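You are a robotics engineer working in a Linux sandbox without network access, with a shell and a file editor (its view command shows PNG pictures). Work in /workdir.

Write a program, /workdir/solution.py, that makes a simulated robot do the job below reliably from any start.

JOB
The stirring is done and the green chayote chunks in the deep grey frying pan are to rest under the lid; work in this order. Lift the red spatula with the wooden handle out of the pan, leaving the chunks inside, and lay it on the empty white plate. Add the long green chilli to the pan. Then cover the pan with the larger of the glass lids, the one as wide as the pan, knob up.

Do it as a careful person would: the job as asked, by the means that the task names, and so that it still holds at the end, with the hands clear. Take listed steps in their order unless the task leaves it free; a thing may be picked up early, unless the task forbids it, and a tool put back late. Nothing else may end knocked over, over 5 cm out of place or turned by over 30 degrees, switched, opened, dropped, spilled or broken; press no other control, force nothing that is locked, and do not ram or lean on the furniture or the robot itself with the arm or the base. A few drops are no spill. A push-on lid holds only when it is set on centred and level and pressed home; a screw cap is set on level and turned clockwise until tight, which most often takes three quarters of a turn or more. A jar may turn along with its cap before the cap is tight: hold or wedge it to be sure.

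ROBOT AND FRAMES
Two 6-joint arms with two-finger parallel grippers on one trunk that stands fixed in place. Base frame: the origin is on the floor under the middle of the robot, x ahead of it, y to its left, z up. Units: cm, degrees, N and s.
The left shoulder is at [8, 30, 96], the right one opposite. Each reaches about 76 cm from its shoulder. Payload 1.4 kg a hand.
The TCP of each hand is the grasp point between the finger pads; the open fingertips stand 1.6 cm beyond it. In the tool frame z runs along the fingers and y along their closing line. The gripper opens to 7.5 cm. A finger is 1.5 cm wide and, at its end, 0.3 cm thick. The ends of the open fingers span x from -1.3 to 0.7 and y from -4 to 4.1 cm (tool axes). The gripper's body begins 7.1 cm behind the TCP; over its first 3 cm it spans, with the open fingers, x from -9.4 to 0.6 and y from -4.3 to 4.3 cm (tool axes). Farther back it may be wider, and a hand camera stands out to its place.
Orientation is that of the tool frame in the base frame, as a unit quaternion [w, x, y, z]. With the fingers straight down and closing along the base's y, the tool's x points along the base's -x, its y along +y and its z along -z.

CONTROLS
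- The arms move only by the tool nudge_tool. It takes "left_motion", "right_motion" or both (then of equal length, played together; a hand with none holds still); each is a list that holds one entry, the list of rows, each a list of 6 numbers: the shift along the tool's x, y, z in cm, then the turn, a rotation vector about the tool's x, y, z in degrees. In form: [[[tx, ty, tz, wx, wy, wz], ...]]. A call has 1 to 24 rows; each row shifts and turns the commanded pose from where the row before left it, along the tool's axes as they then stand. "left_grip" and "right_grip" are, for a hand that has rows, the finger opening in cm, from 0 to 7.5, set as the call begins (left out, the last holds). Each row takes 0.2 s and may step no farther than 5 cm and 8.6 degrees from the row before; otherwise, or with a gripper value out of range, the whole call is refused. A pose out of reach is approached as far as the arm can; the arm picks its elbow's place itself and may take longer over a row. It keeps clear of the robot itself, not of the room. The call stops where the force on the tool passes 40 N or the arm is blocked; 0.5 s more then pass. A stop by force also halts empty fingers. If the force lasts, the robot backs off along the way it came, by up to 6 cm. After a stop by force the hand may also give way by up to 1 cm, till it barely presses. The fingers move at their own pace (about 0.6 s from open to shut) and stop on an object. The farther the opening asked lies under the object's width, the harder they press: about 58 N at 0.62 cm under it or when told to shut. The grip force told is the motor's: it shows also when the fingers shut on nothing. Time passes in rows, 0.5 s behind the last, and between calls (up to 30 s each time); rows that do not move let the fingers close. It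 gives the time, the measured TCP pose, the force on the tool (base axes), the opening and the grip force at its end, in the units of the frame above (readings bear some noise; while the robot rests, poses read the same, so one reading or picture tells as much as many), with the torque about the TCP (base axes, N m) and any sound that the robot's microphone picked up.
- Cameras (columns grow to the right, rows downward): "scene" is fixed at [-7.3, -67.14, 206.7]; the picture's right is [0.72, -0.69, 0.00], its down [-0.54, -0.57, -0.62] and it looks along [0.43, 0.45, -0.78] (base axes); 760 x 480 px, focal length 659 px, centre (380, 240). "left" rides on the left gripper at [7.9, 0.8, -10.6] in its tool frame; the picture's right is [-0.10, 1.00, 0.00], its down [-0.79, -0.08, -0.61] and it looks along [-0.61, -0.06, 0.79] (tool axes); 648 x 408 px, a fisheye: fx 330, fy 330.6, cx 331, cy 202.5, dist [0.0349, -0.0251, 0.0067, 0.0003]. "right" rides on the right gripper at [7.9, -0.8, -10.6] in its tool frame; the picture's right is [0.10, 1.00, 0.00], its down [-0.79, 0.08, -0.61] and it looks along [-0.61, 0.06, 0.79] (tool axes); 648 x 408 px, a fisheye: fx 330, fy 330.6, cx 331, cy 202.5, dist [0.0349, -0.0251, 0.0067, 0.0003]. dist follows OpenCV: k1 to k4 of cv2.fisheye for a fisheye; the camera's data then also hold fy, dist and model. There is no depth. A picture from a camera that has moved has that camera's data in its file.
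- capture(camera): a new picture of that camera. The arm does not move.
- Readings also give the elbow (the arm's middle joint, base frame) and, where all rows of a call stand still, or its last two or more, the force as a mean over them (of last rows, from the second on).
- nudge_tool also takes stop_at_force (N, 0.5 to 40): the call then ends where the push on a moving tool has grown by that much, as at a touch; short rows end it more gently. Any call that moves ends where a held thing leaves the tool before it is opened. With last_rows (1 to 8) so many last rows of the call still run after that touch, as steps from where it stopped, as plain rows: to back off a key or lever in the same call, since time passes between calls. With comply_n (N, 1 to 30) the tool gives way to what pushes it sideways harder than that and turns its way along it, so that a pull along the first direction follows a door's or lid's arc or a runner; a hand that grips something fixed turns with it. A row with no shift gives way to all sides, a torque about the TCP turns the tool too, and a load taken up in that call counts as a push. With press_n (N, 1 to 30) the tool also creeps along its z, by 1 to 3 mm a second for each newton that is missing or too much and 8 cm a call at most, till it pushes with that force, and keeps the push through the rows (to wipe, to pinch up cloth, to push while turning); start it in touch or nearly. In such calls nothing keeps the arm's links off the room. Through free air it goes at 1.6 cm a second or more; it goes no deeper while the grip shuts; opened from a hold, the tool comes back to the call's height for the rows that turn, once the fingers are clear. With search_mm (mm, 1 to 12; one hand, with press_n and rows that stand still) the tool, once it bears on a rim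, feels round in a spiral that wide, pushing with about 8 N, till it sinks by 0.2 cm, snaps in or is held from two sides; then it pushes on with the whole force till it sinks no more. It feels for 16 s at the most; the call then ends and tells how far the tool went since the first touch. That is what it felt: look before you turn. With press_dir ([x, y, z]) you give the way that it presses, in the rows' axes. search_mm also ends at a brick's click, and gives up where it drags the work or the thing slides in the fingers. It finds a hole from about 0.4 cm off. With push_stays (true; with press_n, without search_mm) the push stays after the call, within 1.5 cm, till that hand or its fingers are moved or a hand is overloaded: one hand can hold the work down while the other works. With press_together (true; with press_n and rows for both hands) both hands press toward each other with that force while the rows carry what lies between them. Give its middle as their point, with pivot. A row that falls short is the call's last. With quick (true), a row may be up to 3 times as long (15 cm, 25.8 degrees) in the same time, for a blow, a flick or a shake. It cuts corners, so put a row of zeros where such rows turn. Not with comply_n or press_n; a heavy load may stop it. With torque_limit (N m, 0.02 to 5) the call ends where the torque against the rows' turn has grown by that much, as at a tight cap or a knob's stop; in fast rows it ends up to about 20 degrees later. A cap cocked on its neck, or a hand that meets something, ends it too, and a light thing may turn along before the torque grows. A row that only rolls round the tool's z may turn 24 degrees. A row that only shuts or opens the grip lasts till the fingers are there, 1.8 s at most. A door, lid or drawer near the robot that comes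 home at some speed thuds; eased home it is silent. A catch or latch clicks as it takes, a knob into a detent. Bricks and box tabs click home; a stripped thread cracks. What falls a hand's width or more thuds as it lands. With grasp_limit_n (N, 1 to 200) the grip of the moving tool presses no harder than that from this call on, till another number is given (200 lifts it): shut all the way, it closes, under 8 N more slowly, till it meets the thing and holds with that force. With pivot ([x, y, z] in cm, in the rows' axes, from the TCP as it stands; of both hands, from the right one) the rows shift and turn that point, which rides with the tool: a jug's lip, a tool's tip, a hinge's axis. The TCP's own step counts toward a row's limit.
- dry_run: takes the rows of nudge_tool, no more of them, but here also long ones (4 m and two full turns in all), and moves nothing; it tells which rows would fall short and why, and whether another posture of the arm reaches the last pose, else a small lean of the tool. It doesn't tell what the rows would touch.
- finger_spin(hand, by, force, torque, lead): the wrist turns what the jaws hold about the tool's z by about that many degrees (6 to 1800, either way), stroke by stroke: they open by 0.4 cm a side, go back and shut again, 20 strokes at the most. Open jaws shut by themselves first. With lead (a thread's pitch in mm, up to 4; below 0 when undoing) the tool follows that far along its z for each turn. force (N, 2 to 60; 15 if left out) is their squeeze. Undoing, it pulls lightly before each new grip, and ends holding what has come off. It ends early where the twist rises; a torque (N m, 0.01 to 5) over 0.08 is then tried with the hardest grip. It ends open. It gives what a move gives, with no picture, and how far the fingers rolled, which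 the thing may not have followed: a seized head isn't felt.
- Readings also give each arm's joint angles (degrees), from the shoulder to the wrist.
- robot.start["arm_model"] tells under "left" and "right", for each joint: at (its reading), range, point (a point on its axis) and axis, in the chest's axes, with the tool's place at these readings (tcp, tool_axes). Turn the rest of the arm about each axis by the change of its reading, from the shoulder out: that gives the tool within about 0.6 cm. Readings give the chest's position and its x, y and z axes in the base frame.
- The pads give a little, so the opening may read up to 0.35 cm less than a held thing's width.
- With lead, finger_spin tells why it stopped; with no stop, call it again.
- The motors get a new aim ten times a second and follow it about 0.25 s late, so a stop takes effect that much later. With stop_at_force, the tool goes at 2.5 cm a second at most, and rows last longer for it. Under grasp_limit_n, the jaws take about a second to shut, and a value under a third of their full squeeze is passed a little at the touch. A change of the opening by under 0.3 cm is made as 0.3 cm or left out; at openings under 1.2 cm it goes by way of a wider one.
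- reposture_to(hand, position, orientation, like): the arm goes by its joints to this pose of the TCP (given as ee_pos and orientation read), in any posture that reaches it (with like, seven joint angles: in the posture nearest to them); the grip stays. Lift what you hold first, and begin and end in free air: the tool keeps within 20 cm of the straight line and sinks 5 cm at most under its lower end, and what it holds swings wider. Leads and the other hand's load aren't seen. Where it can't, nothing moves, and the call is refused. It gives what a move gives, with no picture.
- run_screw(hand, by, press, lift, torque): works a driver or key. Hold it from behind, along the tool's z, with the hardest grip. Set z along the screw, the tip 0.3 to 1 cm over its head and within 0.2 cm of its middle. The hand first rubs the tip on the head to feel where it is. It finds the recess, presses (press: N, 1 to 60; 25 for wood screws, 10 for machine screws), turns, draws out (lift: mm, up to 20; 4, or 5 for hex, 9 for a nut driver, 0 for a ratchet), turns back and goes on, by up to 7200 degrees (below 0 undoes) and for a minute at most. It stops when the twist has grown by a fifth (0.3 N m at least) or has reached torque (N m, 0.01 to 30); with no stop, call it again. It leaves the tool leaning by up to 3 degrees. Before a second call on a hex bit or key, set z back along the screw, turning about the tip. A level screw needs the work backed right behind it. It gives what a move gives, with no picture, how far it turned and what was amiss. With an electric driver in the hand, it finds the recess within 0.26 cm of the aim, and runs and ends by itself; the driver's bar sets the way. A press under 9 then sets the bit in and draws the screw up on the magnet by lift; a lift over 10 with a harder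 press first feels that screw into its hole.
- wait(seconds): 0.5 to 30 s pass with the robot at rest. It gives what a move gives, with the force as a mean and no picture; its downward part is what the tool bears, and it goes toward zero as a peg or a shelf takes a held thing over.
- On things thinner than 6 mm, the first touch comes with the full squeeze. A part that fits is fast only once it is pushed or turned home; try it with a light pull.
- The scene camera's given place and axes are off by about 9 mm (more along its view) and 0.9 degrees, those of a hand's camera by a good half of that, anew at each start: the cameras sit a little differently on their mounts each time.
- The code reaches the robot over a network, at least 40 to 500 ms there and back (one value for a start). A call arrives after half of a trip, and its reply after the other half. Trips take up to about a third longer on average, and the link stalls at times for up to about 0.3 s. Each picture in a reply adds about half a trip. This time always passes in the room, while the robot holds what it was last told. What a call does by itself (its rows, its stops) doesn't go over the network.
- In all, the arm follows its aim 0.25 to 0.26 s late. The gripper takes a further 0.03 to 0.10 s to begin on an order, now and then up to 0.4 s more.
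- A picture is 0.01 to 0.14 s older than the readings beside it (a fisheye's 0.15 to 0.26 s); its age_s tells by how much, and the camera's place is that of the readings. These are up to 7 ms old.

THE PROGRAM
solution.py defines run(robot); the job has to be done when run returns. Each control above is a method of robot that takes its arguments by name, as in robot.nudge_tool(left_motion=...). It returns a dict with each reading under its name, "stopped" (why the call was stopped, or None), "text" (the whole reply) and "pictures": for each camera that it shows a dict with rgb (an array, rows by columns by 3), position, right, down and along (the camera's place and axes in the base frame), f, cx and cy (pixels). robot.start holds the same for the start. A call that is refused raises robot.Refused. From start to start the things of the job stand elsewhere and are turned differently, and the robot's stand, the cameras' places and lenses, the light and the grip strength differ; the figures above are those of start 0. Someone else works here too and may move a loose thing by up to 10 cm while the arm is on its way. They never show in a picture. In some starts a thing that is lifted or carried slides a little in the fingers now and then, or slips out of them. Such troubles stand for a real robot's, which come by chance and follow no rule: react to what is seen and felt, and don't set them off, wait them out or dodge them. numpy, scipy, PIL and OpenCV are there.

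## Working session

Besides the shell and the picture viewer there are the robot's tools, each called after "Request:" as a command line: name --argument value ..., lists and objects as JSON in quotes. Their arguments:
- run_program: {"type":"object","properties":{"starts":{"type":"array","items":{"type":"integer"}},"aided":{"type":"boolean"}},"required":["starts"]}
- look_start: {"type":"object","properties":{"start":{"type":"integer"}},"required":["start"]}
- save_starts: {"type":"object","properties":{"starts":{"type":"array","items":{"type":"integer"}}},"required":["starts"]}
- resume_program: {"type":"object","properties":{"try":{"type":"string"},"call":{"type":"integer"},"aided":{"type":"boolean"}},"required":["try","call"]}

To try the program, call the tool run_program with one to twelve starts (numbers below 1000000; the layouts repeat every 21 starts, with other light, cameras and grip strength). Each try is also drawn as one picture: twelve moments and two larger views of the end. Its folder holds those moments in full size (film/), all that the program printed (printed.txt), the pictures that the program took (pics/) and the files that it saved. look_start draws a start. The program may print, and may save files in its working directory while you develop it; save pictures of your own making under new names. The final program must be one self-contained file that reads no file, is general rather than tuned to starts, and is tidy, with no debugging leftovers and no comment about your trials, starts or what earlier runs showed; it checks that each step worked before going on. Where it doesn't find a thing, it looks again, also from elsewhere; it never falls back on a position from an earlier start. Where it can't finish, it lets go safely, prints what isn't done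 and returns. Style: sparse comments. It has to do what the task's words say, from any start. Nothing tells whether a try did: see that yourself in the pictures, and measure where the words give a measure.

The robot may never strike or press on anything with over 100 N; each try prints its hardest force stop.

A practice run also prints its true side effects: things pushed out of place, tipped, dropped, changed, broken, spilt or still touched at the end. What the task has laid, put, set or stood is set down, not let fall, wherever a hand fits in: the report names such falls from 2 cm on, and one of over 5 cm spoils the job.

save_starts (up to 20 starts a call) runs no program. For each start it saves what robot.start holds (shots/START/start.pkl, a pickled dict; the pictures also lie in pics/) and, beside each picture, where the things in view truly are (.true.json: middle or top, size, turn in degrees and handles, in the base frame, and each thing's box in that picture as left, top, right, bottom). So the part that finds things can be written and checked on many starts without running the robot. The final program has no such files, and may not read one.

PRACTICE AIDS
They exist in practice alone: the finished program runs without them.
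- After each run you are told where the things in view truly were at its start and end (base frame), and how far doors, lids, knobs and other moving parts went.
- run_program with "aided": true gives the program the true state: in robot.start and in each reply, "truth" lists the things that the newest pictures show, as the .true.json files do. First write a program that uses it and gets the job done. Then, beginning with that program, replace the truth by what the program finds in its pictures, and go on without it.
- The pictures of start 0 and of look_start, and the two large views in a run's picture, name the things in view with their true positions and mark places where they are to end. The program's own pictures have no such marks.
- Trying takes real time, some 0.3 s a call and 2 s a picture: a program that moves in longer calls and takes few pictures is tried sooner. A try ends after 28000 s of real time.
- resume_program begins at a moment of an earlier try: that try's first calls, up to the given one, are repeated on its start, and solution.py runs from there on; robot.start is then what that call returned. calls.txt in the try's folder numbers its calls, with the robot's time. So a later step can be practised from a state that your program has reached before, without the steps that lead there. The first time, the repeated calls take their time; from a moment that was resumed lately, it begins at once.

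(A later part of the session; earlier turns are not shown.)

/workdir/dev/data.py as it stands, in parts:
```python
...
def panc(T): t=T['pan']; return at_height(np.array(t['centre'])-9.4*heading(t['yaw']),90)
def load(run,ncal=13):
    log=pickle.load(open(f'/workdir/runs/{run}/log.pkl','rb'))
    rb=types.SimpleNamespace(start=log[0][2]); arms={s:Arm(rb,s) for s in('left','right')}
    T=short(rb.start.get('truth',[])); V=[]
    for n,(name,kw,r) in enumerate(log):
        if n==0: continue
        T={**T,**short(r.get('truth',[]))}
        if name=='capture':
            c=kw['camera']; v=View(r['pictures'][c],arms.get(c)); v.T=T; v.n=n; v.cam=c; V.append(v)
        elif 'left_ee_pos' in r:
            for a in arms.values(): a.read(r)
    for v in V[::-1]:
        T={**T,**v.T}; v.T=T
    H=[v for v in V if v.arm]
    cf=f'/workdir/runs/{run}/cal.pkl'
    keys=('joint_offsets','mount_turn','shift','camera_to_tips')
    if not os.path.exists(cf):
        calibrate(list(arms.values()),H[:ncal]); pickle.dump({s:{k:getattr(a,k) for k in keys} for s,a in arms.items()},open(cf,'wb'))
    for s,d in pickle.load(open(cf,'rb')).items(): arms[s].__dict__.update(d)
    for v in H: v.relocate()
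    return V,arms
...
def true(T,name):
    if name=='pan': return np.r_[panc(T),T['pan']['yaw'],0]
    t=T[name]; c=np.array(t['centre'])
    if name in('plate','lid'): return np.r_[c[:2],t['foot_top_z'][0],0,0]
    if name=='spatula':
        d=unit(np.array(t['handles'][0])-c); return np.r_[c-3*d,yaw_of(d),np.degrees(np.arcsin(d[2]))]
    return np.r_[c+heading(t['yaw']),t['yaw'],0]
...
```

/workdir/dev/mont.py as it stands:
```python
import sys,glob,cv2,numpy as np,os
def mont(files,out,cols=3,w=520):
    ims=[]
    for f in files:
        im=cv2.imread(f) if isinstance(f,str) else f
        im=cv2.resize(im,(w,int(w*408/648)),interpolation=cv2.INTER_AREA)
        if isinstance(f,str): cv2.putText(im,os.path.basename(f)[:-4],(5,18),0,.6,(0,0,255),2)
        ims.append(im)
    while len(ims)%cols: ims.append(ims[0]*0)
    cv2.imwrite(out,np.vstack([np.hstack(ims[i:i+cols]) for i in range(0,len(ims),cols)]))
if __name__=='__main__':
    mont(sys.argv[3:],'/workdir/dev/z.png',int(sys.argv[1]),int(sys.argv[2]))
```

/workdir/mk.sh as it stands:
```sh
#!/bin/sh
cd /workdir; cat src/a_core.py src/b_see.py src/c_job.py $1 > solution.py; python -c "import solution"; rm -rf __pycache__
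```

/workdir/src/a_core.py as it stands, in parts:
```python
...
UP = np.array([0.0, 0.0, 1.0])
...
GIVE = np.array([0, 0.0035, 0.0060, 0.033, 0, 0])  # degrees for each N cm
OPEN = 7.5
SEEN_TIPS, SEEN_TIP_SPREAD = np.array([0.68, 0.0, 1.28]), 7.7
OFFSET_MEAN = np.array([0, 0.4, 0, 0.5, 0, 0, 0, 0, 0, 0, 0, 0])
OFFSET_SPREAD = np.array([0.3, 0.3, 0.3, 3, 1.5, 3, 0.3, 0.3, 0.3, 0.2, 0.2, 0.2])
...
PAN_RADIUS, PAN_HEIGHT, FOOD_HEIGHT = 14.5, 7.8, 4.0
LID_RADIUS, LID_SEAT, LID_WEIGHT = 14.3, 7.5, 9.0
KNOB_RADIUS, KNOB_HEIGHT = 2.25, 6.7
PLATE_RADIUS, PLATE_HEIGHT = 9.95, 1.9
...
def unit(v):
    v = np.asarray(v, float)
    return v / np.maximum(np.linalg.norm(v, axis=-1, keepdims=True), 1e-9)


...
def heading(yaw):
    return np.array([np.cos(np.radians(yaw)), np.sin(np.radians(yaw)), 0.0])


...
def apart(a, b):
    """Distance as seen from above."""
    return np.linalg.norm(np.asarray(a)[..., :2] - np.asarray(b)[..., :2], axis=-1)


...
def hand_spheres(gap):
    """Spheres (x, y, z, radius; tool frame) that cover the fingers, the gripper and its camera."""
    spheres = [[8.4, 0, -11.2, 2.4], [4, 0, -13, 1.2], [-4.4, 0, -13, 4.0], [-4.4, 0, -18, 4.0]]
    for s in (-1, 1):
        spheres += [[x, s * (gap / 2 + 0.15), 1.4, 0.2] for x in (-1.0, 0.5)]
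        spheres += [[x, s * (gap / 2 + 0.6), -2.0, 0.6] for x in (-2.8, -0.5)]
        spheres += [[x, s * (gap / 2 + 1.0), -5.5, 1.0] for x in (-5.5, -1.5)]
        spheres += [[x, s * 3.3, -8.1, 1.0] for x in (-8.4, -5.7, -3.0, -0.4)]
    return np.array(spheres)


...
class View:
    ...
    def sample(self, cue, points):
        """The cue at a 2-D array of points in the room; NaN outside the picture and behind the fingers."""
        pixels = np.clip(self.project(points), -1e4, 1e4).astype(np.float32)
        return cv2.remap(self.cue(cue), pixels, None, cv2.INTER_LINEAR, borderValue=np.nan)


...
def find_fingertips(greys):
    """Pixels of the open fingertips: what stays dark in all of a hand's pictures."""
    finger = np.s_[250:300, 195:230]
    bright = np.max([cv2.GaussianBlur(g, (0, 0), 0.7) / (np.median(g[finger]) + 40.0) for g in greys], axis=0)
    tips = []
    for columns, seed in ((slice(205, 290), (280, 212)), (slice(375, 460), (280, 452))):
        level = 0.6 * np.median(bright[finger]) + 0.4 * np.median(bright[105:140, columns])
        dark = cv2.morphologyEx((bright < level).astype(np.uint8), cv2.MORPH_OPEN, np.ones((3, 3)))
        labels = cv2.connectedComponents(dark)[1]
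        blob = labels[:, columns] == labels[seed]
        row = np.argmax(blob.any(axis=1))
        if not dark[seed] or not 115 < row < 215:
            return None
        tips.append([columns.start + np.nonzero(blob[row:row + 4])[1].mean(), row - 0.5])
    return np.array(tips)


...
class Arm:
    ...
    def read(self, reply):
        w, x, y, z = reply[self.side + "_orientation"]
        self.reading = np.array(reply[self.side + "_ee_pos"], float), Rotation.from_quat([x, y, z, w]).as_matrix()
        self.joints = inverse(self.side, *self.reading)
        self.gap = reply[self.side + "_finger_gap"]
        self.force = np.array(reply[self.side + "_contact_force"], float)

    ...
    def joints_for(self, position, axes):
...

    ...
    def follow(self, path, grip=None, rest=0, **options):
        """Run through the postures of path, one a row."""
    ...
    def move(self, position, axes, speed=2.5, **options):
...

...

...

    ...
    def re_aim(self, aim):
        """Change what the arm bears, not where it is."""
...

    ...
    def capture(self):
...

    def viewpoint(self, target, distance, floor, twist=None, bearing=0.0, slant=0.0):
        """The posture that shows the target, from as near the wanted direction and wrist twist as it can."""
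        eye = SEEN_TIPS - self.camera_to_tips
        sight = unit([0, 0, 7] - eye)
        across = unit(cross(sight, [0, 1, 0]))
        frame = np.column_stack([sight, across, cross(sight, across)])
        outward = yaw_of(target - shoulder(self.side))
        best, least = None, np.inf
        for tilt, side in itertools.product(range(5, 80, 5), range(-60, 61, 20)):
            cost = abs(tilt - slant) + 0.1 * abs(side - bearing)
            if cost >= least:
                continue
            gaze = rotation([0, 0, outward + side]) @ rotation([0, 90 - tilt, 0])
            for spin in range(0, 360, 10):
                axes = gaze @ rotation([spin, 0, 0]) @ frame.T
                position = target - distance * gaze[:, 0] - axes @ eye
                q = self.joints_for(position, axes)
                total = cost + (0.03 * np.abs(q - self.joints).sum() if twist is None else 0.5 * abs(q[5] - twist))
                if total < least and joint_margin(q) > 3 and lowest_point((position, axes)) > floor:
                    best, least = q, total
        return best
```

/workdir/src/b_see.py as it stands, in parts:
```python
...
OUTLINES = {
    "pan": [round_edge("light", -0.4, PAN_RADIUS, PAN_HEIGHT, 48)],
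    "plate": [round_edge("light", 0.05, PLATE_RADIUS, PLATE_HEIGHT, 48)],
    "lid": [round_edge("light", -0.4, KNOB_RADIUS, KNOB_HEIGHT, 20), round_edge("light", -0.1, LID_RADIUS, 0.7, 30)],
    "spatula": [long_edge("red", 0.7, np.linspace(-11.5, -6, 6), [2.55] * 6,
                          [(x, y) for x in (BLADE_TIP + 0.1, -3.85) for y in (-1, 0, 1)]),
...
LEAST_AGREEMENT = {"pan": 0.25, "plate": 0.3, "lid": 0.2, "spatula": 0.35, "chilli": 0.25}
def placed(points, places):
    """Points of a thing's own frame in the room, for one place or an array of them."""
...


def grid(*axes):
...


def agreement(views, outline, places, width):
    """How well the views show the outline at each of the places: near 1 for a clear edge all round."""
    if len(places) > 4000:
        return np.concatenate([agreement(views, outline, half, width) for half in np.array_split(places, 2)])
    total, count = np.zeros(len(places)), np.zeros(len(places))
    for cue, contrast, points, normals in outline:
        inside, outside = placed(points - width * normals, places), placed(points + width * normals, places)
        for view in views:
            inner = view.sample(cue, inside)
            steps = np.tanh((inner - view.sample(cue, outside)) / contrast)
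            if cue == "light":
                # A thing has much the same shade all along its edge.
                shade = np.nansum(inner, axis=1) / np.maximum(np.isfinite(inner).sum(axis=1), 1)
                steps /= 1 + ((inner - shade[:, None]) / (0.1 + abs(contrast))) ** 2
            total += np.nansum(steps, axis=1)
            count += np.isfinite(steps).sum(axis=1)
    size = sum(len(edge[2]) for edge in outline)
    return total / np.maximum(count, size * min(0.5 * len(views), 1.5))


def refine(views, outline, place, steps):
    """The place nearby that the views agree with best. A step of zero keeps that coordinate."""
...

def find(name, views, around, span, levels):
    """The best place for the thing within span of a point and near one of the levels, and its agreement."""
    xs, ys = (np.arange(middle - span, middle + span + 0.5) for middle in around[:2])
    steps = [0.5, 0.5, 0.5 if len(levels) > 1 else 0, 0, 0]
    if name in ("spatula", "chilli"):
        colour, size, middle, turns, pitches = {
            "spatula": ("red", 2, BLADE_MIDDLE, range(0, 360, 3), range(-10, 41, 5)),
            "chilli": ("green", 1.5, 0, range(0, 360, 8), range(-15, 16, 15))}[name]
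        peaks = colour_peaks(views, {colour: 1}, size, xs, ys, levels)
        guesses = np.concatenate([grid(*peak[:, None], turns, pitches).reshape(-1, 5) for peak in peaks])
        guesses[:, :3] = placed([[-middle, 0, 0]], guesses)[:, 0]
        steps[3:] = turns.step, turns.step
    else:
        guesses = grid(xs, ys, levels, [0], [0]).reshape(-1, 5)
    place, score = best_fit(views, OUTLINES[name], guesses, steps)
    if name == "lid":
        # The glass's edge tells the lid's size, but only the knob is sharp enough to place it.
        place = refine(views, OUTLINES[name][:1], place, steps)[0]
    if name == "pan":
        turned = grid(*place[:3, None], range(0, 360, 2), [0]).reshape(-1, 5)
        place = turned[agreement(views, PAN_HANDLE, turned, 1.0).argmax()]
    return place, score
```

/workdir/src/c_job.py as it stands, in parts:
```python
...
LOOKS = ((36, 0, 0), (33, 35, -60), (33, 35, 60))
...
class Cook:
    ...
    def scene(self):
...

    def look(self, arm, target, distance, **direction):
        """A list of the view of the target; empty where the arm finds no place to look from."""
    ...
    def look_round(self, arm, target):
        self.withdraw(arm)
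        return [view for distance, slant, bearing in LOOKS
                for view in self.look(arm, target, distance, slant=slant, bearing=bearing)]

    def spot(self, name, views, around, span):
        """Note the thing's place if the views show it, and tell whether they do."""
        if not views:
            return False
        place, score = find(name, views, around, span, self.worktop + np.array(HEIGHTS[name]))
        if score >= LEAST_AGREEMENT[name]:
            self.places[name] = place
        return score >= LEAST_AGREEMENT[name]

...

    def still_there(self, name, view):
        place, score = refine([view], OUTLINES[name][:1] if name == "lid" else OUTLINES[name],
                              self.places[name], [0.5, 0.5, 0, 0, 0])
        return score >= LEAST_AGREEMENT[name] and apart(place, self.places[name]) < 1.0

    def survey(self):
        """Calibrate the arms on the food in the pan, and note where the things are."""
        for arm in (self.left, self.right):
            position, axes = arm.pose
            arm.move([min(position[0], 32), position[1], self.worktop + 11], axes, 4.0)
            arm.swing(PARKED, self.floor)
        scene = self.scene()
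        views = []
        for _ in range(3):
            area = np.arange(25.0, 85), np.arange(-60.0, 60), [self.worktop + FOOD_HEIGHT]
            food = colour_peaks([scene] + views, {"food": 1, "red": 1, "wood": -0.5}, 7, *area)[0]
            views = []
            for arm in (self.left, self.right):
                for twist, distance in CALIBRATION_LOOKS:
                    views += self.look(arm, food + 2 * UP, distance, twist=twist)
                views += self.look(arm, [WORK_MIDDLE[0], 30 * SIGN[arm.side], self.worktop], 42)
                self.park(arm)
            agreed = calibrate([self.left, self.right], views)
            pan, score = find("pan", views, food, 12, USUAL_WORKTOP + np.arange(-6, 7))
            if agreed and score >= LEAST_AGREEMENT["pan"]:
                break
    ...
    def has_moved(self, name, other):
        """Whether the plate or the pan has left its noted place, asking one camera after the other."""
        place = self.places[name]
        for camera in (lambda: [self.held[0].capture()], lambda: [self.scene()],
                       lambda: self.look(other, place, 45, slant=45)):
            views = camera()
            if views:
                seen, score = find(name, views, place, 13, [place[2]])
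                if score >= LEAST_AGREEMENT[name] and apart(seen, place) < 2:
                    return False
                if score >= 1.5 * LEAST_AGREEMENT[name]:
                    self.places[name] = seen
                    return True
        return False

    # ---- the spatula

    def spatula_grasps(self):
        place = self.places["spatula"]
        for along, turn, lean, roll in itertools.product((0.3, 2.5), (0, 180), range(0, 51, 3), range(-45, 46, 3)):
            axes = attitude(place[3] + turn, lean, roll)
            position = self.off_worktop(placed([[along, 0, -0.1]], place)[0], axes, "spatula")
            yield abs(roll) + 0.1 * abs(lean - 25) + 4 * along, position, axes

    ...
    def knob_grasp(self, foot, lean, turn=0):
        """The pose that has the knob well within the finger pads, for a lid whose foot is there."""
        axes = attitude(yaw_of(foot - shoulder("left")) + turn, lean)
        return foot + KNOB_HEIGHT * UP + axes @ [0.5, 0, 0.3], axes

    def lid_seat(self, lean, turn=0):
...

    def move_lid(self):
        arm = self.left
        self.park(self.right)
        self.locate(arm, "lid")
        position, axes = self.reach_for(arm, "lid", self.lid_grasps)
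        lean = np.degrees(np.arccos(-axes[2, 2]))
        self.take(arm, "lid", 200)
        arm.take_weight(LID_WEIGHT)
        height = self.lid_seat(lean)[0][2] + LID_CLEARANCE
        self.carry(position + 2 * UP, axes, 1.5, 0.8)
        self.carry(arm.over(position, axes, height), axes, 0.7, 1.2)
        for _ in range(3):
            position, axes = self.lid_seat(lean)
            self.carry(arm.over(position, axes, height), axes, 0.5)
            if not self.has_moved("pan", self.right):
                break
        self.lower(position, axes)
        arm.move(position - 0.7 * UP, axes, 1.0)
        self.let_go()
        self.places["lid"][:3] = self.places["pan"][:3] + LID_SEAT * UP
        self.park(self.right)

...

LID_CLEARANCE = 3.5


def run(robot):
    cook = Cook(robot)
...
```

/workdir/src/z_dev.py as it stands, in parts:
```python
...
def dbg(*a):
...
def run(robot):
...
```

```bash
cd /workdir && for s in 3 20; do echo == $s; awk '/move_lid/{f=1} f' runs/009_start$s/dbg.txt | grep -v 'capture [a-z]* $' | grep -E '^[A-Z>]|\| ' | cut -c1-150 | head -62; done
```

```text
== 3
> move_lid
FIND lid lll [59.25 30.12 89.75  0.    0.  ] score 0.49 err [ 0.25  0.12 -0.25  0.    0.  ]
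CHOOSE lid [59.22 30.12 95.86] ylr [ 0. 56.  0.] [  0.  22. 100.   3.  90.  -2.]
  #145 t287.8 l15 [59.22, 30.49, 104.24] F [8 0 3] g 7.51 0  | chayote [84.0, 17.1, 95.2] y-150 t0 z92.2
STILL_THERE lid True [ 0.19 -0.18] 0.45
REACH_FOR lid [59.04 30.1  95.91] [-0.18 -0.02  0.05]
> take lid
  #153 t300.7 l4 [58.78, 30.09, 96.6] F [-6  1 -9] g 4.48 58  | lid [58.6, 30.0, 94.1] y-90 t2 z90.0
CARRY [-0.37  0.05 -1.17] sag [-0.05  2.05  2.48  5.57 -0.1  -0.12]
  #154 t303.6 l10 [59.19, 30.05, 105.8] F [ -4   1 -13] g 4.45 55  | lid [58.5, 30.1, 103.0] y-89 t1 z99.0
  #155 t304.8 l2 [59.13, 30.07, 106.35] F [ 6  0 -6] g 4.45 56  | lid [58.5, 30.1, 103.5] y-89 t0 z99.7
  #156 t306.1 l2 [59.04, 30.07, 107.12] F [ 3 -1 -7] g 4.45 55  | lid [58.4, 30.1, 104.3] y-89 t1 z100.4
CARRY [-0.09  0.03 -0.22] sag [-0.02  3.67  2.24  6.82  0.04 -0.36]
  #157 t310.6 l18 [58.26, -2.71, 108.77] F [-10   7 -13] g 4.45 55  | lid [57.7, -2.6, 105.7] y-121 t2 z101.3
  #158 t311.8 l2 [58.28, -2.81, 107.71] F [-3  2 -9] g 4.45 55  | lid [57.7, -2.6, 104.7] y-121 t1 z100.6
CARRY [-0.03  0.06  0.35] sag [-0.19  3.45  0.76  7.52 -0.13  0.22]
  #159 wait   | lid [57.7, -2.7, 104.7] y-122 t1 z100.6
FIND pan l [ 60.19  -5.37  90.31 312.     0.  ] score 0.37 err [  2.19  -2.38   0.31 -83.     0.  ]
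FIND pan s [60.25  2.81 90.31 28.    0.  ] score 0.27 err [ 2.26  5.81  0.31 -7.    0.  ]
FIND pan r [58.13 -2.75 90.31 38.    0.  ] score 0.36 err [0.13 0.25 0.31 3.   0.  ]
HAS_MOVED pan False
> lower
  #165 t320.9 l4 [58.47, -3.03, 104.79] F [10 -6 -2] g 4.45 55  | lid [57.8, -2.8, 101.7] y-122 t1 z97.5
  #166 t322.1 l2 [58.52, -2.99, 104.75] F [11 -8  0] g 4.45 55  | lid [57.8, -2.8, 101.6] y-122 t2 z97.4
> let_go
  #169 t327.7 l8 [58.63, -3.01, 104.36] F [-8  5 -5] g 4.45 55  | chilli [53.7, -3.6, 94.3] y-30 t13 z92.7
> lid_on_pan
FIND lid lll [58.88 -3.43 93.25  0.    0.  ] score 0.55 err [ 0.98 -0.63 -4.66  0.    0.  ]
> move_lid
FIND lid lll [58.5  -3.24 95.31  0.    0.  ] score 0.44 err [ 0.6  -0.44 -2.59  0.    0.  ]
CHOOSE lid [ 58.48  -3.22 101.43] ylr [-32.  56.   0.] [32. 42. 55. 27. 90. -2.]
STILL_THERE lid True [ 0.69 -0.31] 0.57
  #196 t372.4 l3 [58.82, -3.51, 102.95] F [-3  3  2] g 7.51 0  | lid [58.0, -2.8, 101.6] y-122 t2 z97.3
  #197 t373.9 l3 [59.05, -3.54, 102.83] F [0 2 3] g 7.51 0  | chilli [53.7, -3.6, 94.3] y-30 t14 z92.7
EXC reach_for Mishap('the fingers did not get to the lid')
EXC move_lid Mishap('the fingers did not get to the lid')
> recover
  #200 t381.1 l17 [27.48, 32.84, 116.98] F [ 2 -1  2] g 7.51 0  | lid [57.8, -2.7, 101.6] y-123 t2 z97.3 | bit [52.0, -9.0, 90.6] y171 t0 z90.5
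> move_lid
FIND lid lll [58.25 -2.86 94.32  0.    0.  ] score 0.47 err [ 0.35 -0.06 -3.58  0.    0.  ]
EXC choose Mishap('no way to reach with the lid')
EXC reach_for Mishap('no way to reach with the lid')
EXC move_lid Mishap('no way to reach with the lid')
> recover
> move_lid
FIND lid lll [58.69 -2.98 93.75  0.    0.  ] score 0.42 err [ 0.79 -0.18 -4.16  0.    0.  ]
EXC choose Mishap('no way to reach with the lid')
EXC reach_for Mishap('no way to reach with the lid')
EXC move_lid Mishap('no way to reach with the lid')
> recover
> move_lid
FIND lid lll [58.56 -2.92 93.94  0.    0.  ] score 0.41 err [ 0.66 -0.12 -3.97  0.    0.  ]
EXC choose Mishap('no way to reach with the lid')
EXC reach_for Mishap('no way to reach with the lid')
EXC move_lid Mishap('no way to reach with the lid')
> recover
> recover
== 20
> move_lid
FIND lid lll [59.5  40.06 89.69  0.    0.  ] score 0.41 err [ 0.5   0.06 -0.31  0.    0.  ]
CHOOSE lid [59.4  40.04 95.81] ylr [11. 48.  0.] [-10.  29.  84.  20.  91.   1.]
STILL_THERE lid True [-0.38  0.12] 0.53
REACH_FOR lid [59.39 40.04 95.96] [-0.01 -0.    0.14]
> take lid
  #157 t323.6 l4 [58.75, 39.75, 96.55] F [ 0  0 -8] g 4.45 52  | lid [58.3, 39.8, 94.4] y-90 t2 z90.1
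CARRY [-0.56 -0.08 -1.02] sag [0.05 1.9  2.45 4.95 0.2  0.02]
  #158 t326.5 l10 [58.98, 39.8, 106.68] F [ -9  -2 -13] g 4.45 52  | lid [58.6, 39.9, 104.5] y-90 t1 z100.7
CARRY [-0.16  0.   -0.26] sag [0.07 2.01 2.38 5.34 0.34 0.07]
  #159 t331.0 l18 [58.17, 7.19, 107.1] F [-14   7 -14] g 4.42 50  | lid [57.0, 7.5, 104.2] y-123 t3 z99.5
CARRY [-0.1  -0.15  0.12] sag [0.13 2.03 2.18 5.5  0.22 0.22]
FIND pan l [ 58.62   6.25  90.06 336.     0.  ] score 0.23 err [  0.62  -0.76   0.06 -59.     0.  ]
FIND pan s [58.25  6.81 90.06 34.    0.  ] score 0.31 err [ 0.25 -0.2   0.06 -1.    0.  ]
HAS_MOVED pan False
> lower
  #163 t335.7 l4 [59.95, 6.48, 110.58] F [0 0 0] g 0.0 35 stopped in row 4 (left hand): the held thing left the tool; the commanded pose is now the me
EXC lower Mishap('stopped in row 4 (left hand): the held thing left the tool; the commanded pose is now the measured one')
EXC move_lid Mishap('stopped in row 4 (left hand): the held thing left the tool; the commanded pose is now the measured one')
> recover
> let_go
> move_lid
FIND lid lll [57.68  7.26 98.05  0.    0.  ] score 0.36 err [ 0.38 -0.04  0.05  0.    0.  ]
CHOOSE lid [ 57.58   7.31 104.18] ylr [-24.  48.   0.] [24. 35. 56. 42. 91.  1.]
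STILL_THERE lid True [-0.44  0.5 ] 0.42
REACH_FOR lid [ 57.44   7.33 104.25] [-0.14  0.02  0.07]
> take lid
  #182 t373.7 l7 [57.67, 7.48, 103.72] F [-1  0 -1] g 4.47 51  | lid [57.2, 7.3, 101.6] y-124 t6 z96.3
  #184 t378.0 l5 [57.15, 7.56, 105.43] F [ -8   4 -12] g 4.45 52  | lid [56.6, 7.6, 103.2] y-124 t8 z97.2
CARRY [-0.32  0.09 -0.53] sag [0.07 1.94 1.99 5.16 0.14 0.01]
  #185 t379.6 l3 [57.25, 7.54, 106.14] F [ -5   2 -10] g 4.45 52  | lid [56.7, 7.5, 103.9] y-124 t8 z97.9
  #186 t380.9 l2 [57.38, 7.56, 106.95] F [ 6 -4 -1] g 4.45 51  | lid [56.8, 7.4, 104.7] y-124 t7 z98.9
CARRY [-0.08  0.08 -0.02] sag [ 0.08  2.04  2.47  5.53  0.19 -0.07]
  #187 t382.2 l2 [58.02, 7.34, 107.08] F [-11   5 -13] g 4.45 52  | lid [57.4, 7.1, 104.8] y-124 t7 z99.2
CARRY [-0.25  0.    0.11] sag [ 0.12  1.49  3.3   5.24  0.12 -0.13]
FIND pan l [59.19  6.18 90.06 38.    0.  ] score 0.35 err [ 1.19 -0.82  0.06  3.    0.  ]
HAS_MOVED pan False
> lower
  #190 t385.8 l4 [58.16, 7.1, 104.46] F [-3  2 -7] g 4.45 52  | pan [65.9, 12.2, 95.1] y34 t0 z90.0 | lid [57.7, 7.0, 102.1] y-124 t5 z97.0
  #191 t387.2 l2 [58.18, 7.3, 104.24] F [-4  0 -6] g 4.45 52  | lid [57.6, 7.0, 102.0] y-124 t4 z97.0
  #192 t388.8 l2 [58.02, 7.27, 104.0] F [12 -4  3] g 4.45 52  | lid [57.6, 7.0, 101.7] y-124 t3 z97.0
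> let_go
> lid_on_pan
FIND lid lll [58.12  6.99 97.81  0.    0.  ] score 0.39 err [ 0.42 -0.01 -0.19  0.    0.  ]
> recover
```

```bash
cd /workdir && cat > dev/pics.py <<'EOF'
import sys,pickle; sys.path.insert(0,'/workdir/dev')
import cv2,numpy as np
from mont import mont
# usage: pics.py cols width run:a-b[:cams] ...
ims=[]
for a in sys.argv[3:]:
    run,rg,*c=a.split(':'); lo,hi=map(int,rg.split('-')); log=pickle.load(open(f'/workdir/runs/{run}/log.pkl','rb'))
    for n,(name,kw,r) in enumerate(log):
        if name=='capture' and lo<=n<=hi and (not c or kw['camera'][0] in c[0]):
            im=np.array(r['pictures'][kw['camera']]['rgb'],np.uint8)[...,::-1].copy(); cv2.putText(im,f'{run[4:]} #{n}',(5,25),0,.8,(0,0,255),2); ims.append(im)
mont(ims,'/workdir/dev/z.png',int(sys.argv[1]),int(sys.argv[2]))
EOF
python dev/pics.py 4 450 009_start0:163-165 009_start20:160-163 009_start3:158-183 009_start0:85-98; awk '/^OFF \(0, 1/{f=1} f' runs/008_start4/dbg.txt | grep -E '^[A-Z]|\| lid' | cut -c1-150
```

```text
OFF (0, 1.0) [ 0.16 -0.19  0.  ]
  #191 t239.6 l3 [52.63, 2.48, 105.27] F [ 9 -6 -2] g 4.48 53  | lid [52.9, 2.0, 101.6] y-129 t2 z97.3
  #192 t240.6 l2 [52.59, 2.57, 105.43] F [13 -9  2] g 4.48 53  | lid [52.8, 2.0, 101.8] y-129 t3 z97.3
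  #193 t241.8 l3 [52.78, 2.49, 104.93] F [ 5 -5 -3] g 4.48 53  | lid [53.0, 2.0, 101.3] y-129 t1 z97.4
  #195 t244.5 l4 [52.78, 2.32, 104.66] F [-2  1 -2] g 4.48 53  | lid [53.0, 2.0, 101.2] y-129 t0 z97.5
RES [-0.01  0.06 11.2 ] 0 [97.5, 104.9]
  #206 t256.9 l3 [52.77, 2.02, 104.84] F [13 -8  0] g 4.48 53  | lid [52.9, 2.0, 101.3] y-129 t1 z97.5
  #207 t257.9 l2 [52.67, 2.04, 104.94] F [ -2   1 -11] g 4.48 53  | lid [52.9, 2.0, 101.5] y-129 t1 z97.4
OFF (-1.5, 0) [ 0.03 -0.09  0.  ]
  #209 t259.3 l3 [52.07, 2.2, 105.97] F [ 8 -3 -2] g 4.48 53  | lid [52.6, 2.1, 102.5] y-129 t6 z97.1
  #210 t260.5 l3 [51.93, 2.18, 106.1] F [11 -5  0] g 4.48 52  | lid [52.5, 2.1, 102.7] y-129 t6 z97.0
  #211 t261.7 l3 [52.06, 2.04, 105.75] F [15 -8  2] g 4.48 52  | lid [52.6, 2.0, 102.3] y-129 t5 z97.1
  #212 t262.9 l3 [52.29, 1.93, 105.21] F [11 -3  1] g 4.48 53  | lid [52.8, 2.0, 101.8] y-129 t3 z97.2
  #213 t264.6 l5 [52.73, 1.92, 104.62] F [ 2  0 -2] g 4.48 53  | lid [52.9, 1.9, 101.3] y-128 t0 z97.5
RES [-0.11 -0.04 11.3 ] 0 [97.5, 105.0]
```

View /workdir/dev/z.png

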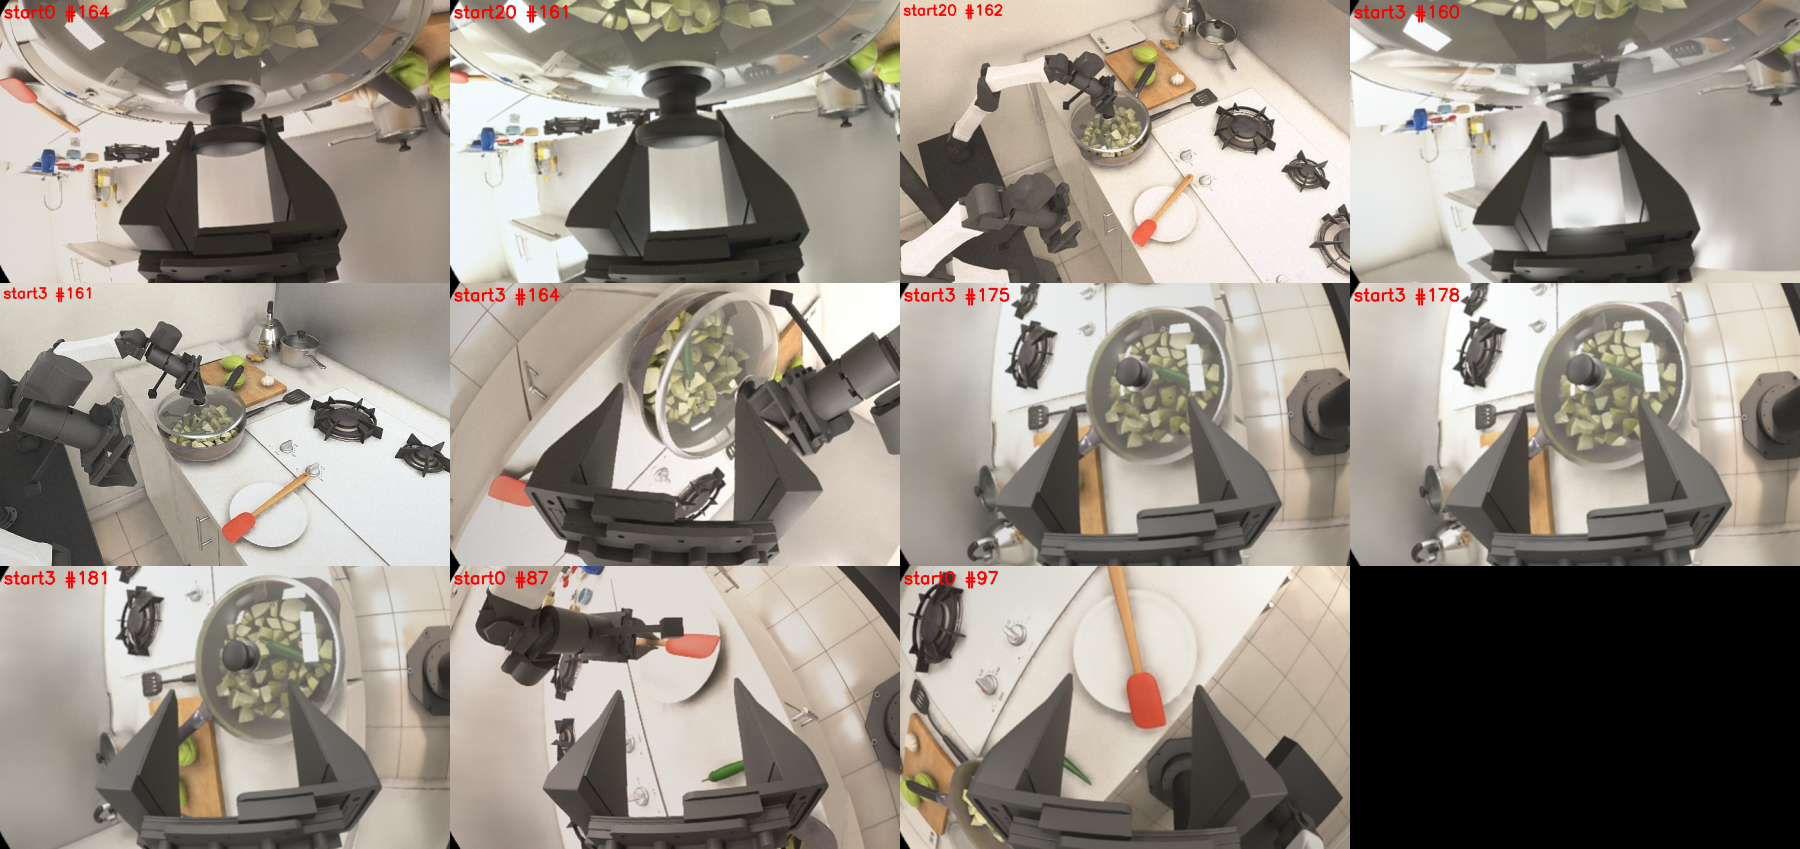

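```bash
cd /workdir && for s in 3 20; do echo == $s; awk '/move_lid/{exit} 1' runs/009_start$s/dbg.txt | grep -v 'capture [a-z]* $' | grep -E '^[A-BD-Z>]|^CH|\| (spat|chil|pan|plate)' | cut -c1-150 ; done
```

```text
== 3
> survey
FIND pan lllllllrrrrrrr [58.25 -2.88 90.31 36.    0.  ] score 0.43 err [0.25 0.12 0.31 1.   0.  ]
FIND plate lllllllrrrrrrr [ 57.38 -40.5   90.31   0.     0.  ] score 0.44 err [ 0.28 -0.3   0.31  0.    0.  ]
FIND lid lllllllrrrrrrr [58.88 29.56 90.31  0.    0.  ] score 0.3 err [-0.12 -0.44  0.31  0.    0.  ]
FIND chilli lllllllrrrrrrr [ 56.   -21.93  91.62   1.04   8.04] score 0.48 err [0.   0.07 0.53 1.04 8.04]
FIND spatula lllllllrrrrrrr [57.86 -2.65 97.06 90.   11.25] score 0.73 err [-0.01 -0.    0.58  0.67  1.24]
> move_spatula
FIND plate rrr [ 57.38 -40.56  90.31   0.     0.  ] score 0.52 err [ 0.27 -0.36  0.31  0.    0.  ]
FIND spatula rrr [58.21 -2.66 96.47 89.61 10.36] score 0.85 err [ 0.35 -0.   -0.01  0.28  0.35]
CHOOSE spatula [58.21 -2.34 96.42] ylr [ 90.  27. -27.] [ 27.  52.  40.  55.  77. -67.]
STILL_THERE spatula True [-0.12 -0.18] 0.86
REACH_FOR spatula [58.11 -2.45 96.45] [-0.1  -0.11  0.03]
> take spatula
  #75 t157.2 r7 [59.03, -2.82, 95.32] F [0 0 2] g 0.58 8  | spatula [57.6, 0.0, 97.7] y-87 t59 z93.0
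  #76 t158.9 r4 [58.65, -3.0, 97.68] F [-2  0  0] g 0.58 9  | spatula [57.2, -0.2, 100.1] y-87 t60 z95.4
  #77 t161.2 r7 [54.23, -2.84, 102.97] F [6 3 0] g 0.58 9  | spatula [52.8, 0.0, 105.2] y-86 t61 z100.6
  #78 t162.4 r2 [54.13, -2.88, 104.47] F [-1  0 -1] g 0.58 8  | spatula [52.6, 0.0, 106.8] y-86 t60 z102.1
CHOOSE spatula [ 57.38 -40.56  93.51] ylr [ 11.  14. -41.] [  1.  52.  51.  56. 125. -26.]
  #79 t168.1 r24 [54.18, -39.68, 105.39] F [-5 -1 -2] g 0.58 8  | spatula [56.3, -37.9, 106.8] y-170 t46 z104.2
  #80 t169.2 r1 [54.15, -40.33, 104.94] F [-5  0 -3] g 0.58 8  | spatula [56.4, -38.6, 106.7] y-172 t47 z103.9
  #81 t171.2 r6 [57.72, -40.47, 98.78] F [6 0 3] g 0.58 8  | spatula [59.8, -38.7, 100.1] y-172 t46 z97.3
FIND plate r [ 57.12 -40.87  90.31   0.     0.  ] score 0.58 err [ 0.02 -0.67  0.31  0.    0.  ]
HAS_MOVED plate False
> lower
  #84 t175.1 r6 [57.85, -40.48, 94.73] F [2 0 1] g 0.58 8  | spatula [60.1, -38.8, 96.1] y-172 t46 z93.2
  #85 t176.6 r3 [57.64, -40.54, 93.88] F [1 0 2] g 0.58 9  | spatula [59.9, -38.8, 95.2] y-172 t46 z92.2
  #86 t177.9 r2 [57.7, -40.56, 93.08] F [-12  -1  -2] g 0.58 8  | spatula [59.9, -38.8, 94.4] y-172 t46 z91.3
> let_go
  #87 t179.2 r2 [57.45, -40.52, 92.74] F [7 1 1] g 0.58 8  | spatula [59.7, -38.8, 94.0] y-172 t47 z90.7
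  #88 t181.2 r5 [57.46, -40.51, 92.74] F [-2  0 -1] g 2.79 1  | spatula [59.7, -38.5, 93.0] y-173 t29 z90.7
> spatula_on_plate
  #89 t183.7 r8 [53.5, -40.51, 104.65] F [11  2  4] g 2.77 0  | spatula [59.3, -38.5, 92.6] y-172 t2 z91.9
FIND spatula rrr [ 56.78 -39.09  92.38   8.25   0.39] score 0.83 err [ 0.45 -0.17 -0.22  0.21  0.39]
FIND plate rrr [ 57.31 -40.5   90.31   0.     0.  ] score 0.5 err [ 0.21 -0.3   0.31  0.    0.  ]
> move_chilli
FIND chilli rrr [ 56.19 -22.13  91.12   0.96   7.  ] score 0.83 err [ 0.19 -0.13  0.02  0.96  7.  ]
CHOOSE chilli [ 56.19 -22.13  92.09] ylr [ 1. 25.  0.] [ 9. 46. 56. 57. 93.  5.]
STILL_THERE chilli True [0.25 0.07] 0.89
REACH_FOR chilli [ 56.27 -22.15  91.86] [ 0.08 -0.02 -0.23]
> take chilli
  #115 t229.0 r7 [56.37, -22.36, 91.43] F [2 0 1] g 1.67 13  | chilli [55.0, -21.9, 91.1] y1 t5 z89.6
  #116 t231.8 r10 [53.12, -22.61, 102.2] F [7 0 3] g 1.67 12  | chilli [51.9, -22.4, 102.1] y1 t6 z100.5
CHOOSE chilli [54.66 -5.01 95.92] ylr [-33.  20.  20.] [24. 50. 42. 64. 96. 57.]
  #117 t235.3 r12 [49.47, -5.86, 104.54] F [-7 -5 -4] g 1.67 13  | chilli [48.4, -4.5, 104.6] y-30 t18 z102.4
FIND pan r [58.69 -2.75 90.31 36.    0.  ] score 0.32 err [0.69 0.24 0.31 1.   0.  ]
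HAS_MOVED pan False
> lower
  #120 t240.3 r11 [54.35, -5.62, 97.0] F [-12  -5  -4] g 1.67 13  | chilli [53.1, -4.1, 97.0] y-30 t18 z94.8
  #121 t241.8 r3 [54.85, -5.47, 96.17] F [3 2 2] g 1.67 13  | chilli [53.6, -3.9, 96.2] y-30 t18 z94.0
  #122 t243.1 r2 [54.87, -5.53, 95.24] F [-10  -5  -4] g 1.67 12  | chilli [53.7, -4.0, 95.2] y-30 t18 z93.1
> let_go
  #123 t244.3 r2 [54.68, -5.57, 94.81] F [9 4 3] g 1.67 12  | chilli [53.5, -4.1, 94.8] y-30 t18 z92.6
  #124 t246.4 r5 [54.66, -5.58, 94.69] F [4 2 1] g 3.87 0  | chilli [53.6, -3.6, 94.3] y-30 t12 z92.8
> chilli_in_pan
FIND chilli rrr [ 54.85  -4.01  94.   332.96   0.04] score 0.81 err [ 0.38  0.09 -0.3   2.96  0.04]
FIND pan rrr [58.31 -2.87 90.31 36.    0.  ] score 0.49 err [0.32 0.12 0.31 1.   0.  ]
== 20
> survey
FIND pan lllllllrrrrrrr [58.25  7.07 90.06 34.    0.  ] score 0.46 err [ 0.25  0.06  0.06 -1.    0.  ]
FIND plate lllllllrrrrrrr [ 58.94 -29.5   90.06   0.     0.  ] score 0.48 err [ 0.04 -0.2   0.06  0.    0.  ]
FIND lid lllllllrrrrrrr [59.5  39.94 90.06  0.    0.  ] score 0.28 err [ 0.5  -0.06  0.06  0.    0.  ]
FIND chilli lllllllrrrrrrr [ 55.81 -12.    91.44   0.     5.96] score 0.64 err [-0.19  0.    0.34  0.    5.96]
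FIND spatula lllllllrrrrrrr [57.94  7.27 96.8  89.25 11.14] score 0.78 err [ 0.07 -0.08  0.32 -0.08  1.13]
> move_spatula
FIND plate rrr [ 58.88 -29.62  90.06   0.     0.  ] score 0.52 err [-0.02 -0.32  0.06  0.    0.  ]
FIND spatula rrr [58.36  7.33 96.3  88.86 11.11] score 0.87 err [ 0.5  -0.02 -0.18 -0.47  1.1 ]
CHOOSE spatula [58.37  7.64 96.26] ylr [ 89.  27. -39.] [ 39.  54.  43.  37.  88. -60.]
STILL_THERE spatula True [0.  0.5] 0.89
REACH_FOR spatula [58.43  7.77 96.15] [ 0.06  0.13 -0.11]
> take spatula
  #76 t161.2 r7 [58.86, 7.78, 96.72] F [0 0 1] g 0.65 11  | spatula [57.8, 10.3, 97.5] y-84 t45 z93.0
  #77 t163.0 r4 [57.9, 7.18, 97.38] F [-11  -9  -5] g 0.65 10  | spatula [57.0, 9.7, 98.2] y-84 t48 z93.9
  #78 t165.4 r8 [53.78, 7.52, 103.34] F [ 1  0 -3] g 0.65 10  | spatula [52.9, 10.0, 104.0] y-84 t49 z99.8
  #79 t166.7 r2 [53.64, 7.3, 104.9] F [9 6 3] g 0.65 11  | spatula [52.7, 9.8, 105.6] y-84 t47 z101.2
CHOOSE spatula [ 58.88 -29.62  93.27] ylr [ 25.  12. -42.] [ 12.  48.  57.  49. 124. -26.]
  #80 t172.2 r22 [56.27, -29.43, 105.52] F [-12  -3  -6] g 0.65 11  | spatula [57.9, -27.5, 106.6] y-157 t44 z104.1
  #81 t174.3 r6 [59.02, -29.66, 98.87] F [-5  0 -1] g 0.65 11  | spatula [60.6, -27.8, 99.9] y-158 t44 z97.4
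FIND plate r [ 58.81 -29.94  90.06   0.     0.  ] score 0.5 err [-0.09 -0.64  0.06  0.    0.  ]
HAS_MOVED plate False
> lower
  #84 t178.4 r6 [59.04, -29.68, 93.99] F [5 2 0] g 0.65 11  | spatula [60.7, -27.9, 94.9] y-158 t45 z91.9
  #85 t179.8 r2 [58.97, -29.71, 93.46] F [6 2 1] g 0.65 10  | spatula [60.6, -27.9, 94.3] y-158 t45 z91.3
  #86 t181.1 r2 [59.03, -29.74, 92.92] F [-4  0  0] g 0.65 10  | spatula [60.7, -27.9, 93.8] y-158 t45 z90.9
> let_go
  #87 t182.3 r2 [58.89, -29.66, 92.58] F [6 2 1] g 0.65 10  | spatula [60.5, -27.9, 93.4] y-158 t45 z90.4
  #88 t184.4 r5 [58.9, -29.66, 92.52] F [5 1 1] g 2.86 0  | spatula [60.4, -27.7, 92.6] y-157 t7 z91.6
> spatula_on_plate
  #89 t187.0 r8 [55.6, -29.9, 105.45] F [-11  -4  -5] g 2.86 0  | spatula [59.9, -27.7, 92.6] y-157 t1 z91.9
  #90 t190.4 r12 [50.22, -27.29, 113.41] F [-2 -2 -3] g 7.49 0  | spatula [59.9, -27.7, 92.6] y-157 t2 z91.9
FIND spatula rrr [ 57.13 -29.03  92.2   22.89  -0.25] score 0.88 err [-0.01 -0.15 -0.4  -0.14 -0.25]
FIND plate rrr [ 58.75 -29.44  90.06   0.     0.  ] score 0.47 err [-0.15 -0.14  0.06  0.    0.  ]
> move_chilli
FIND chilli rrr [ 56.   -12.19  91.06   0.     6.04] score 0.82 err [ 0.   -0.19 -0.03  0.    6.04]
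CHOOSE chilli [ 56.   -12.19  91.85] ylr [-0. 25.  0.] [20. 49. 49. 58. 96. 18.]
STILL_THERE chilli True [0.19 0.06] 0.89
REACH_FOR chilli [ 56.01 -12.17  91.75] [ 0.01  0.01 -0.09]
> take chilli
  #116 t241.3 r7 [55.9, -12.23, 91.62] F [-6 -2  1] g 1.69 9  | chilli [55.1, -11.8, 91.1] y1 t11 z89.1
  #117 t244.2 r10 [50.94, -12.42, 102.21] F [-2 -1 -3] g 1.69 9  | chilli [50.3, -12.2, 101.7] y1 t12 z99.6
  #118 t245.5 r2 [50.81, -12.45, 103.56] F [-6 -4 -3] g 1.69 8  | chilli [50.2, -12.2, 103.1] y1 t11 z101.1
CHOOSE chilli [54.75  4.81 95.4 ] ylr [ 95.  20. -30.] [ 38.  50.  46.  49.  86. -62.]
  #119 t251.4 r24 [49.57, 2.27, 105.04] F [1 0 0] g 1.69 9  | chilli [49.6, 2.0, 104.6] y77 t37 z102.3
  #120 t253.1 r4 [49.41, 4.38, 105.25] F [-6 -5 -4] g 1.69 9  | chilli [49.6, 4.1, 104.9] y88 t41 z102.2
FIND pan r [58.06  6.51 90.06 36.    0.  ] score 0.35 err [ 0.07 -0.5   0.06  1.    0.  ]
HAS_MOVED pan False
> lower
  #123 t258.2 r11 [54.26, 4.91, 97.4] F [-3 -2  1] g 1.69 9  | chilli [54.3, 4.8, 97.0] y89 t41 z94.4
  #124 t259.7 r3 [54.41, 4.82, 95.66] F [-2 -1  0] g 1.69 9  | chilli [54.5, 4.7, 95.2] y89 t41 z92.5
  #125 t261.0 r2 [54.6, 4.88, 95.26] F [4 4 3] g 1.69 9  | chilli [54.6, 4.7, 94.8] y90 t41 z92.1
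> let_go
  #126 t262.3 r2 [54.57, 4.99, 95.22] F [5 4 2] g 1.69 9  | chilli [54.7, 4.8, 94.7] y89 t41 z92.1
  #127 t264.4 r5 [54.47, 4.94, 94.91] F [5 3 1] g 3.9 0  | chilli [53.3, 4.6, 93.8] y86 t135 z92.2
> chilli_in_pan
FIND chilli rrr [54.    5.5  93.38 88.   -4.96] score 0.81 err [ 0.63 -0.09 -0.42  2.   -4.96]
FIND pan rrr [58.5   7.12 90.06 34.    0.  ] score 0.46 err [ 0.5   0.12  0.06 -1.    0.  ]
```

```bash
cd /workdir && cat > dev/ed.py <<'EOF'
def edit(path,*pairs):
    s=open('/workdir/src/'+path).read()
    for a,b in zip(pairs[::2],pairs[1::2]):
        if isinstance(a,tuple):
            i=s.index(a[0]); j=s.index(a[1],i) if a[1] else len(s); s=s[:i]+b+s[j:]
        else:
            assert s.count(a)==1,(s.count(a),a); s=s.replace(a,b)
    open('/workdir/src/'+path,'w').write(s)
EOF
python - <<'EOF'
import sys; sys.path.insert(0,'/workdir/dev')
from ed import edit
edit('a_core.py','[8.4, 0, -11.2, 2.4]','[8.6, 0, -11.6, 2.0]',
 'twist=None, bearing=0.0, slant=0.0):','twist=None, bearing=0.0, slant=0.0, unlike=()):',
 '''        """The posture that shows the target, from as near the wanted direction and wrist twist as it can."""
''','''        """The posture that shows the target from near the wanted direction, but not as the views unlike do."""
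''',
 '''            for spin in range(0, 360, 10):
''','''            if any(unit(target - view.eye) @ gaze[:, 0] > np.cos(np.radians(22)) for view in unlike):
                continue
            for spin in range(0, 360, 10):
''',
 'LID_RADIUS, LID_SEAT, LID_WEIGHT = 14.3, 7.5, 9.0','LID_RADIUS, LID_SEAT, LID_CLEARANCE, LID_WEIGHT = 14.3, 7.5, 3.5, 10.0',
 'KNOB_RADIUS, KNOB_HEIGHT = 2.25, 6.7','KNOB_RADIUS, KNOB_HEIGHT = 2.25, 6.5',
 'OPEN = 7.5\n','OPEN = 7.5\nFINGER_CORNER = np.array([0.7, 0.0, 1.6])\n')
edit('b_see.py',('                shade = np.nansum','            total += np'),'''                shade = np.take_along_axis(np.sort(inner), np.isfinite(inner).sum(axis=1, keepdims=True) // 2, 1)
                steps /= 1 + ((inner - shade) / (0.1 + abs(contrast))) ** 2
''',
 'def find(name','''def clutter(views, points):
    """How much the views show on a 2-D array of points that is not plain surface."""
    light = np.array([view.sample("light", points) for view in views])
    edges = np.hypot(*np.gradient(light, axis=(1, 2)))
    return np.nansum(np.clip(edges / 0.02 - 0.7, 0, 1)) / max(np.isfinite(edges).sum(), 1)


def find(name''')
edit('c_job.py','''LID_CLEARANCE = 3.5


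''','',
 ('        return [view for distance, slant','    def spot('),'''        views = []
        for distance, slant, bearing in LOOKS:
            views += self.look(arm, target, distance, slant=slant, bearing=bearing, unlike=views)
        return views

''',
 ('    def still_there','    def survey'),'''    def still_there(self, name, view, tolerance=1.0):
        place, score = refine([view], OUTLINES[name][:1] if name == "lid" else OUTLINES[name],
                              self.places[name], [0.5, 0.5, 0, 0, 0])
        return score >= LEAST_AGREEMENT[name] and apart(place, self.places[name]) < tolerance

''',
 ('        place = self.places[name]\n        for camera','    # ---- the spatula'),'''        place, views = self.places[name], []
        for camera in (lambda: [self.held[0].capture()], lambda: [self.scene()],
                       lambda: self.look(other, place, 45, slant=45)):
            views += camera()
            if self.still_there(name, views[-1], 1.3):
                return False
        return self.spot(name, views, place, 13) and apart(self.places[name], place) > 1

''',
 '''        return foot + KNOB_HEIGHT * UP + axes @ [0.5, 0, 0.3], axes
''','''        return foot + (KNOB_HEIGHT - 2.3) * UP - axes @ FINGER_CORNER, axes
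''',
 '''        arm.move(position - 0.7 * UP, axes, 1.0)
''','''        self.seat_lid(arm)
''',
 '''    def move_lid(self):
''','''    def seat_lid(self, arm):
        """Leave the lid's weight to the pan and circle a little, so that the lid sinks into the rim all round."""
        arm.re_aim(arm.joints)
        arm.sag = np.zeros(6)
        position, axes = arm.pose
        shares = np.linspace(0, 1, 25)[1:]
        arm.follow([arm.joints_for(position + 1.6 * np.sin(np.pi * s) ** 0.5 * heading(900 * s) - 0.8 * UP, axes)
                    for s in shares])

    def move_lid(self):
''')
EOF
cat >> dev/data.py <<'EOF'
def tagged(run,tag,nth=0):
    """views taken just before the nth dbg line that starts with tag"""
    L=open(f'/workdir/runs/{run}/dbg.txt').read().split('\n'); i=[k for k,l in enumerate(L) if l.startswith(tag)][nth]
    return [int(l.split()[0][1:]) for l in L[:i] if l.startswith('  #') and ' capture ' in l]
EOF
cat > dev/t4.py <<'EOF'
import sys,time; sys.path.insert(0,'/workdir/dev')
from data import *
ims=[]
for r in sys.argv[1:]:
    V,A=load(r,14); D={v.n:v for v in V}; vs=[D[n] for n in tagged(r,'FIND plate rrr')[-3:]]; T=vs[0].T; p=true(T,'plate')
    strip=grid(np.arange(12,21,.4),np.arange(-2.4,2.5,.4),[1.5])[:,:,0]
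    c=[clutter(vs,placed(strip.reshape(-1,3),np.r_[p[:3],y,0]).reshape(strip.shape)) for y in range(-120,121,10)]
    print(r,p[:2]-panc(T)[:2],' '.join(f'{y}:{100*x:.0f}' for y,x in zip(range(-120,121,10),c)))
    ims+=[v.rgb[...,::-1] for v in vs]
mont(ims,'/workdir/dev/z.png',3,500)
EOF
python dev/t4.py 009_start0 009_start3 009_start20
```

```text
009_start0 [ -0.4  -42.61] -120:3 -110:0 -100:0 -90:0 -80:0 -70:0 -60:0 -50:8 -40:18 -30:21 -20:23 -10:21 0:19 10:20 20:30 30:35 40:25 50:14 60:0 70:0 80:5 90:20 100:16 110:7 120:4
009_start3 [ -0.9  -37.21] -120:2 -110:0 -100:0 -90:0 -80:0 -70:0 -60:0 -50:5 -40:14 -30:18 -20:19 -10:18 0:25 10:41 20:41 30:21 40:25 50:8 60:0 70:6 80:42 90:62 100:53 110:35 120:17
009_start20 [  0.9  -36.31] -120:1 -110:1 -100:0 -90:0 -80:0 -70:0 -60:0 -50:3 -40:25 -30:26 -20:19 -10:14 0:29 10:67 20:54 30:30 40:30 50:27 60:7 70:5 80:41 90:73 100:72 110:58 120:34
```

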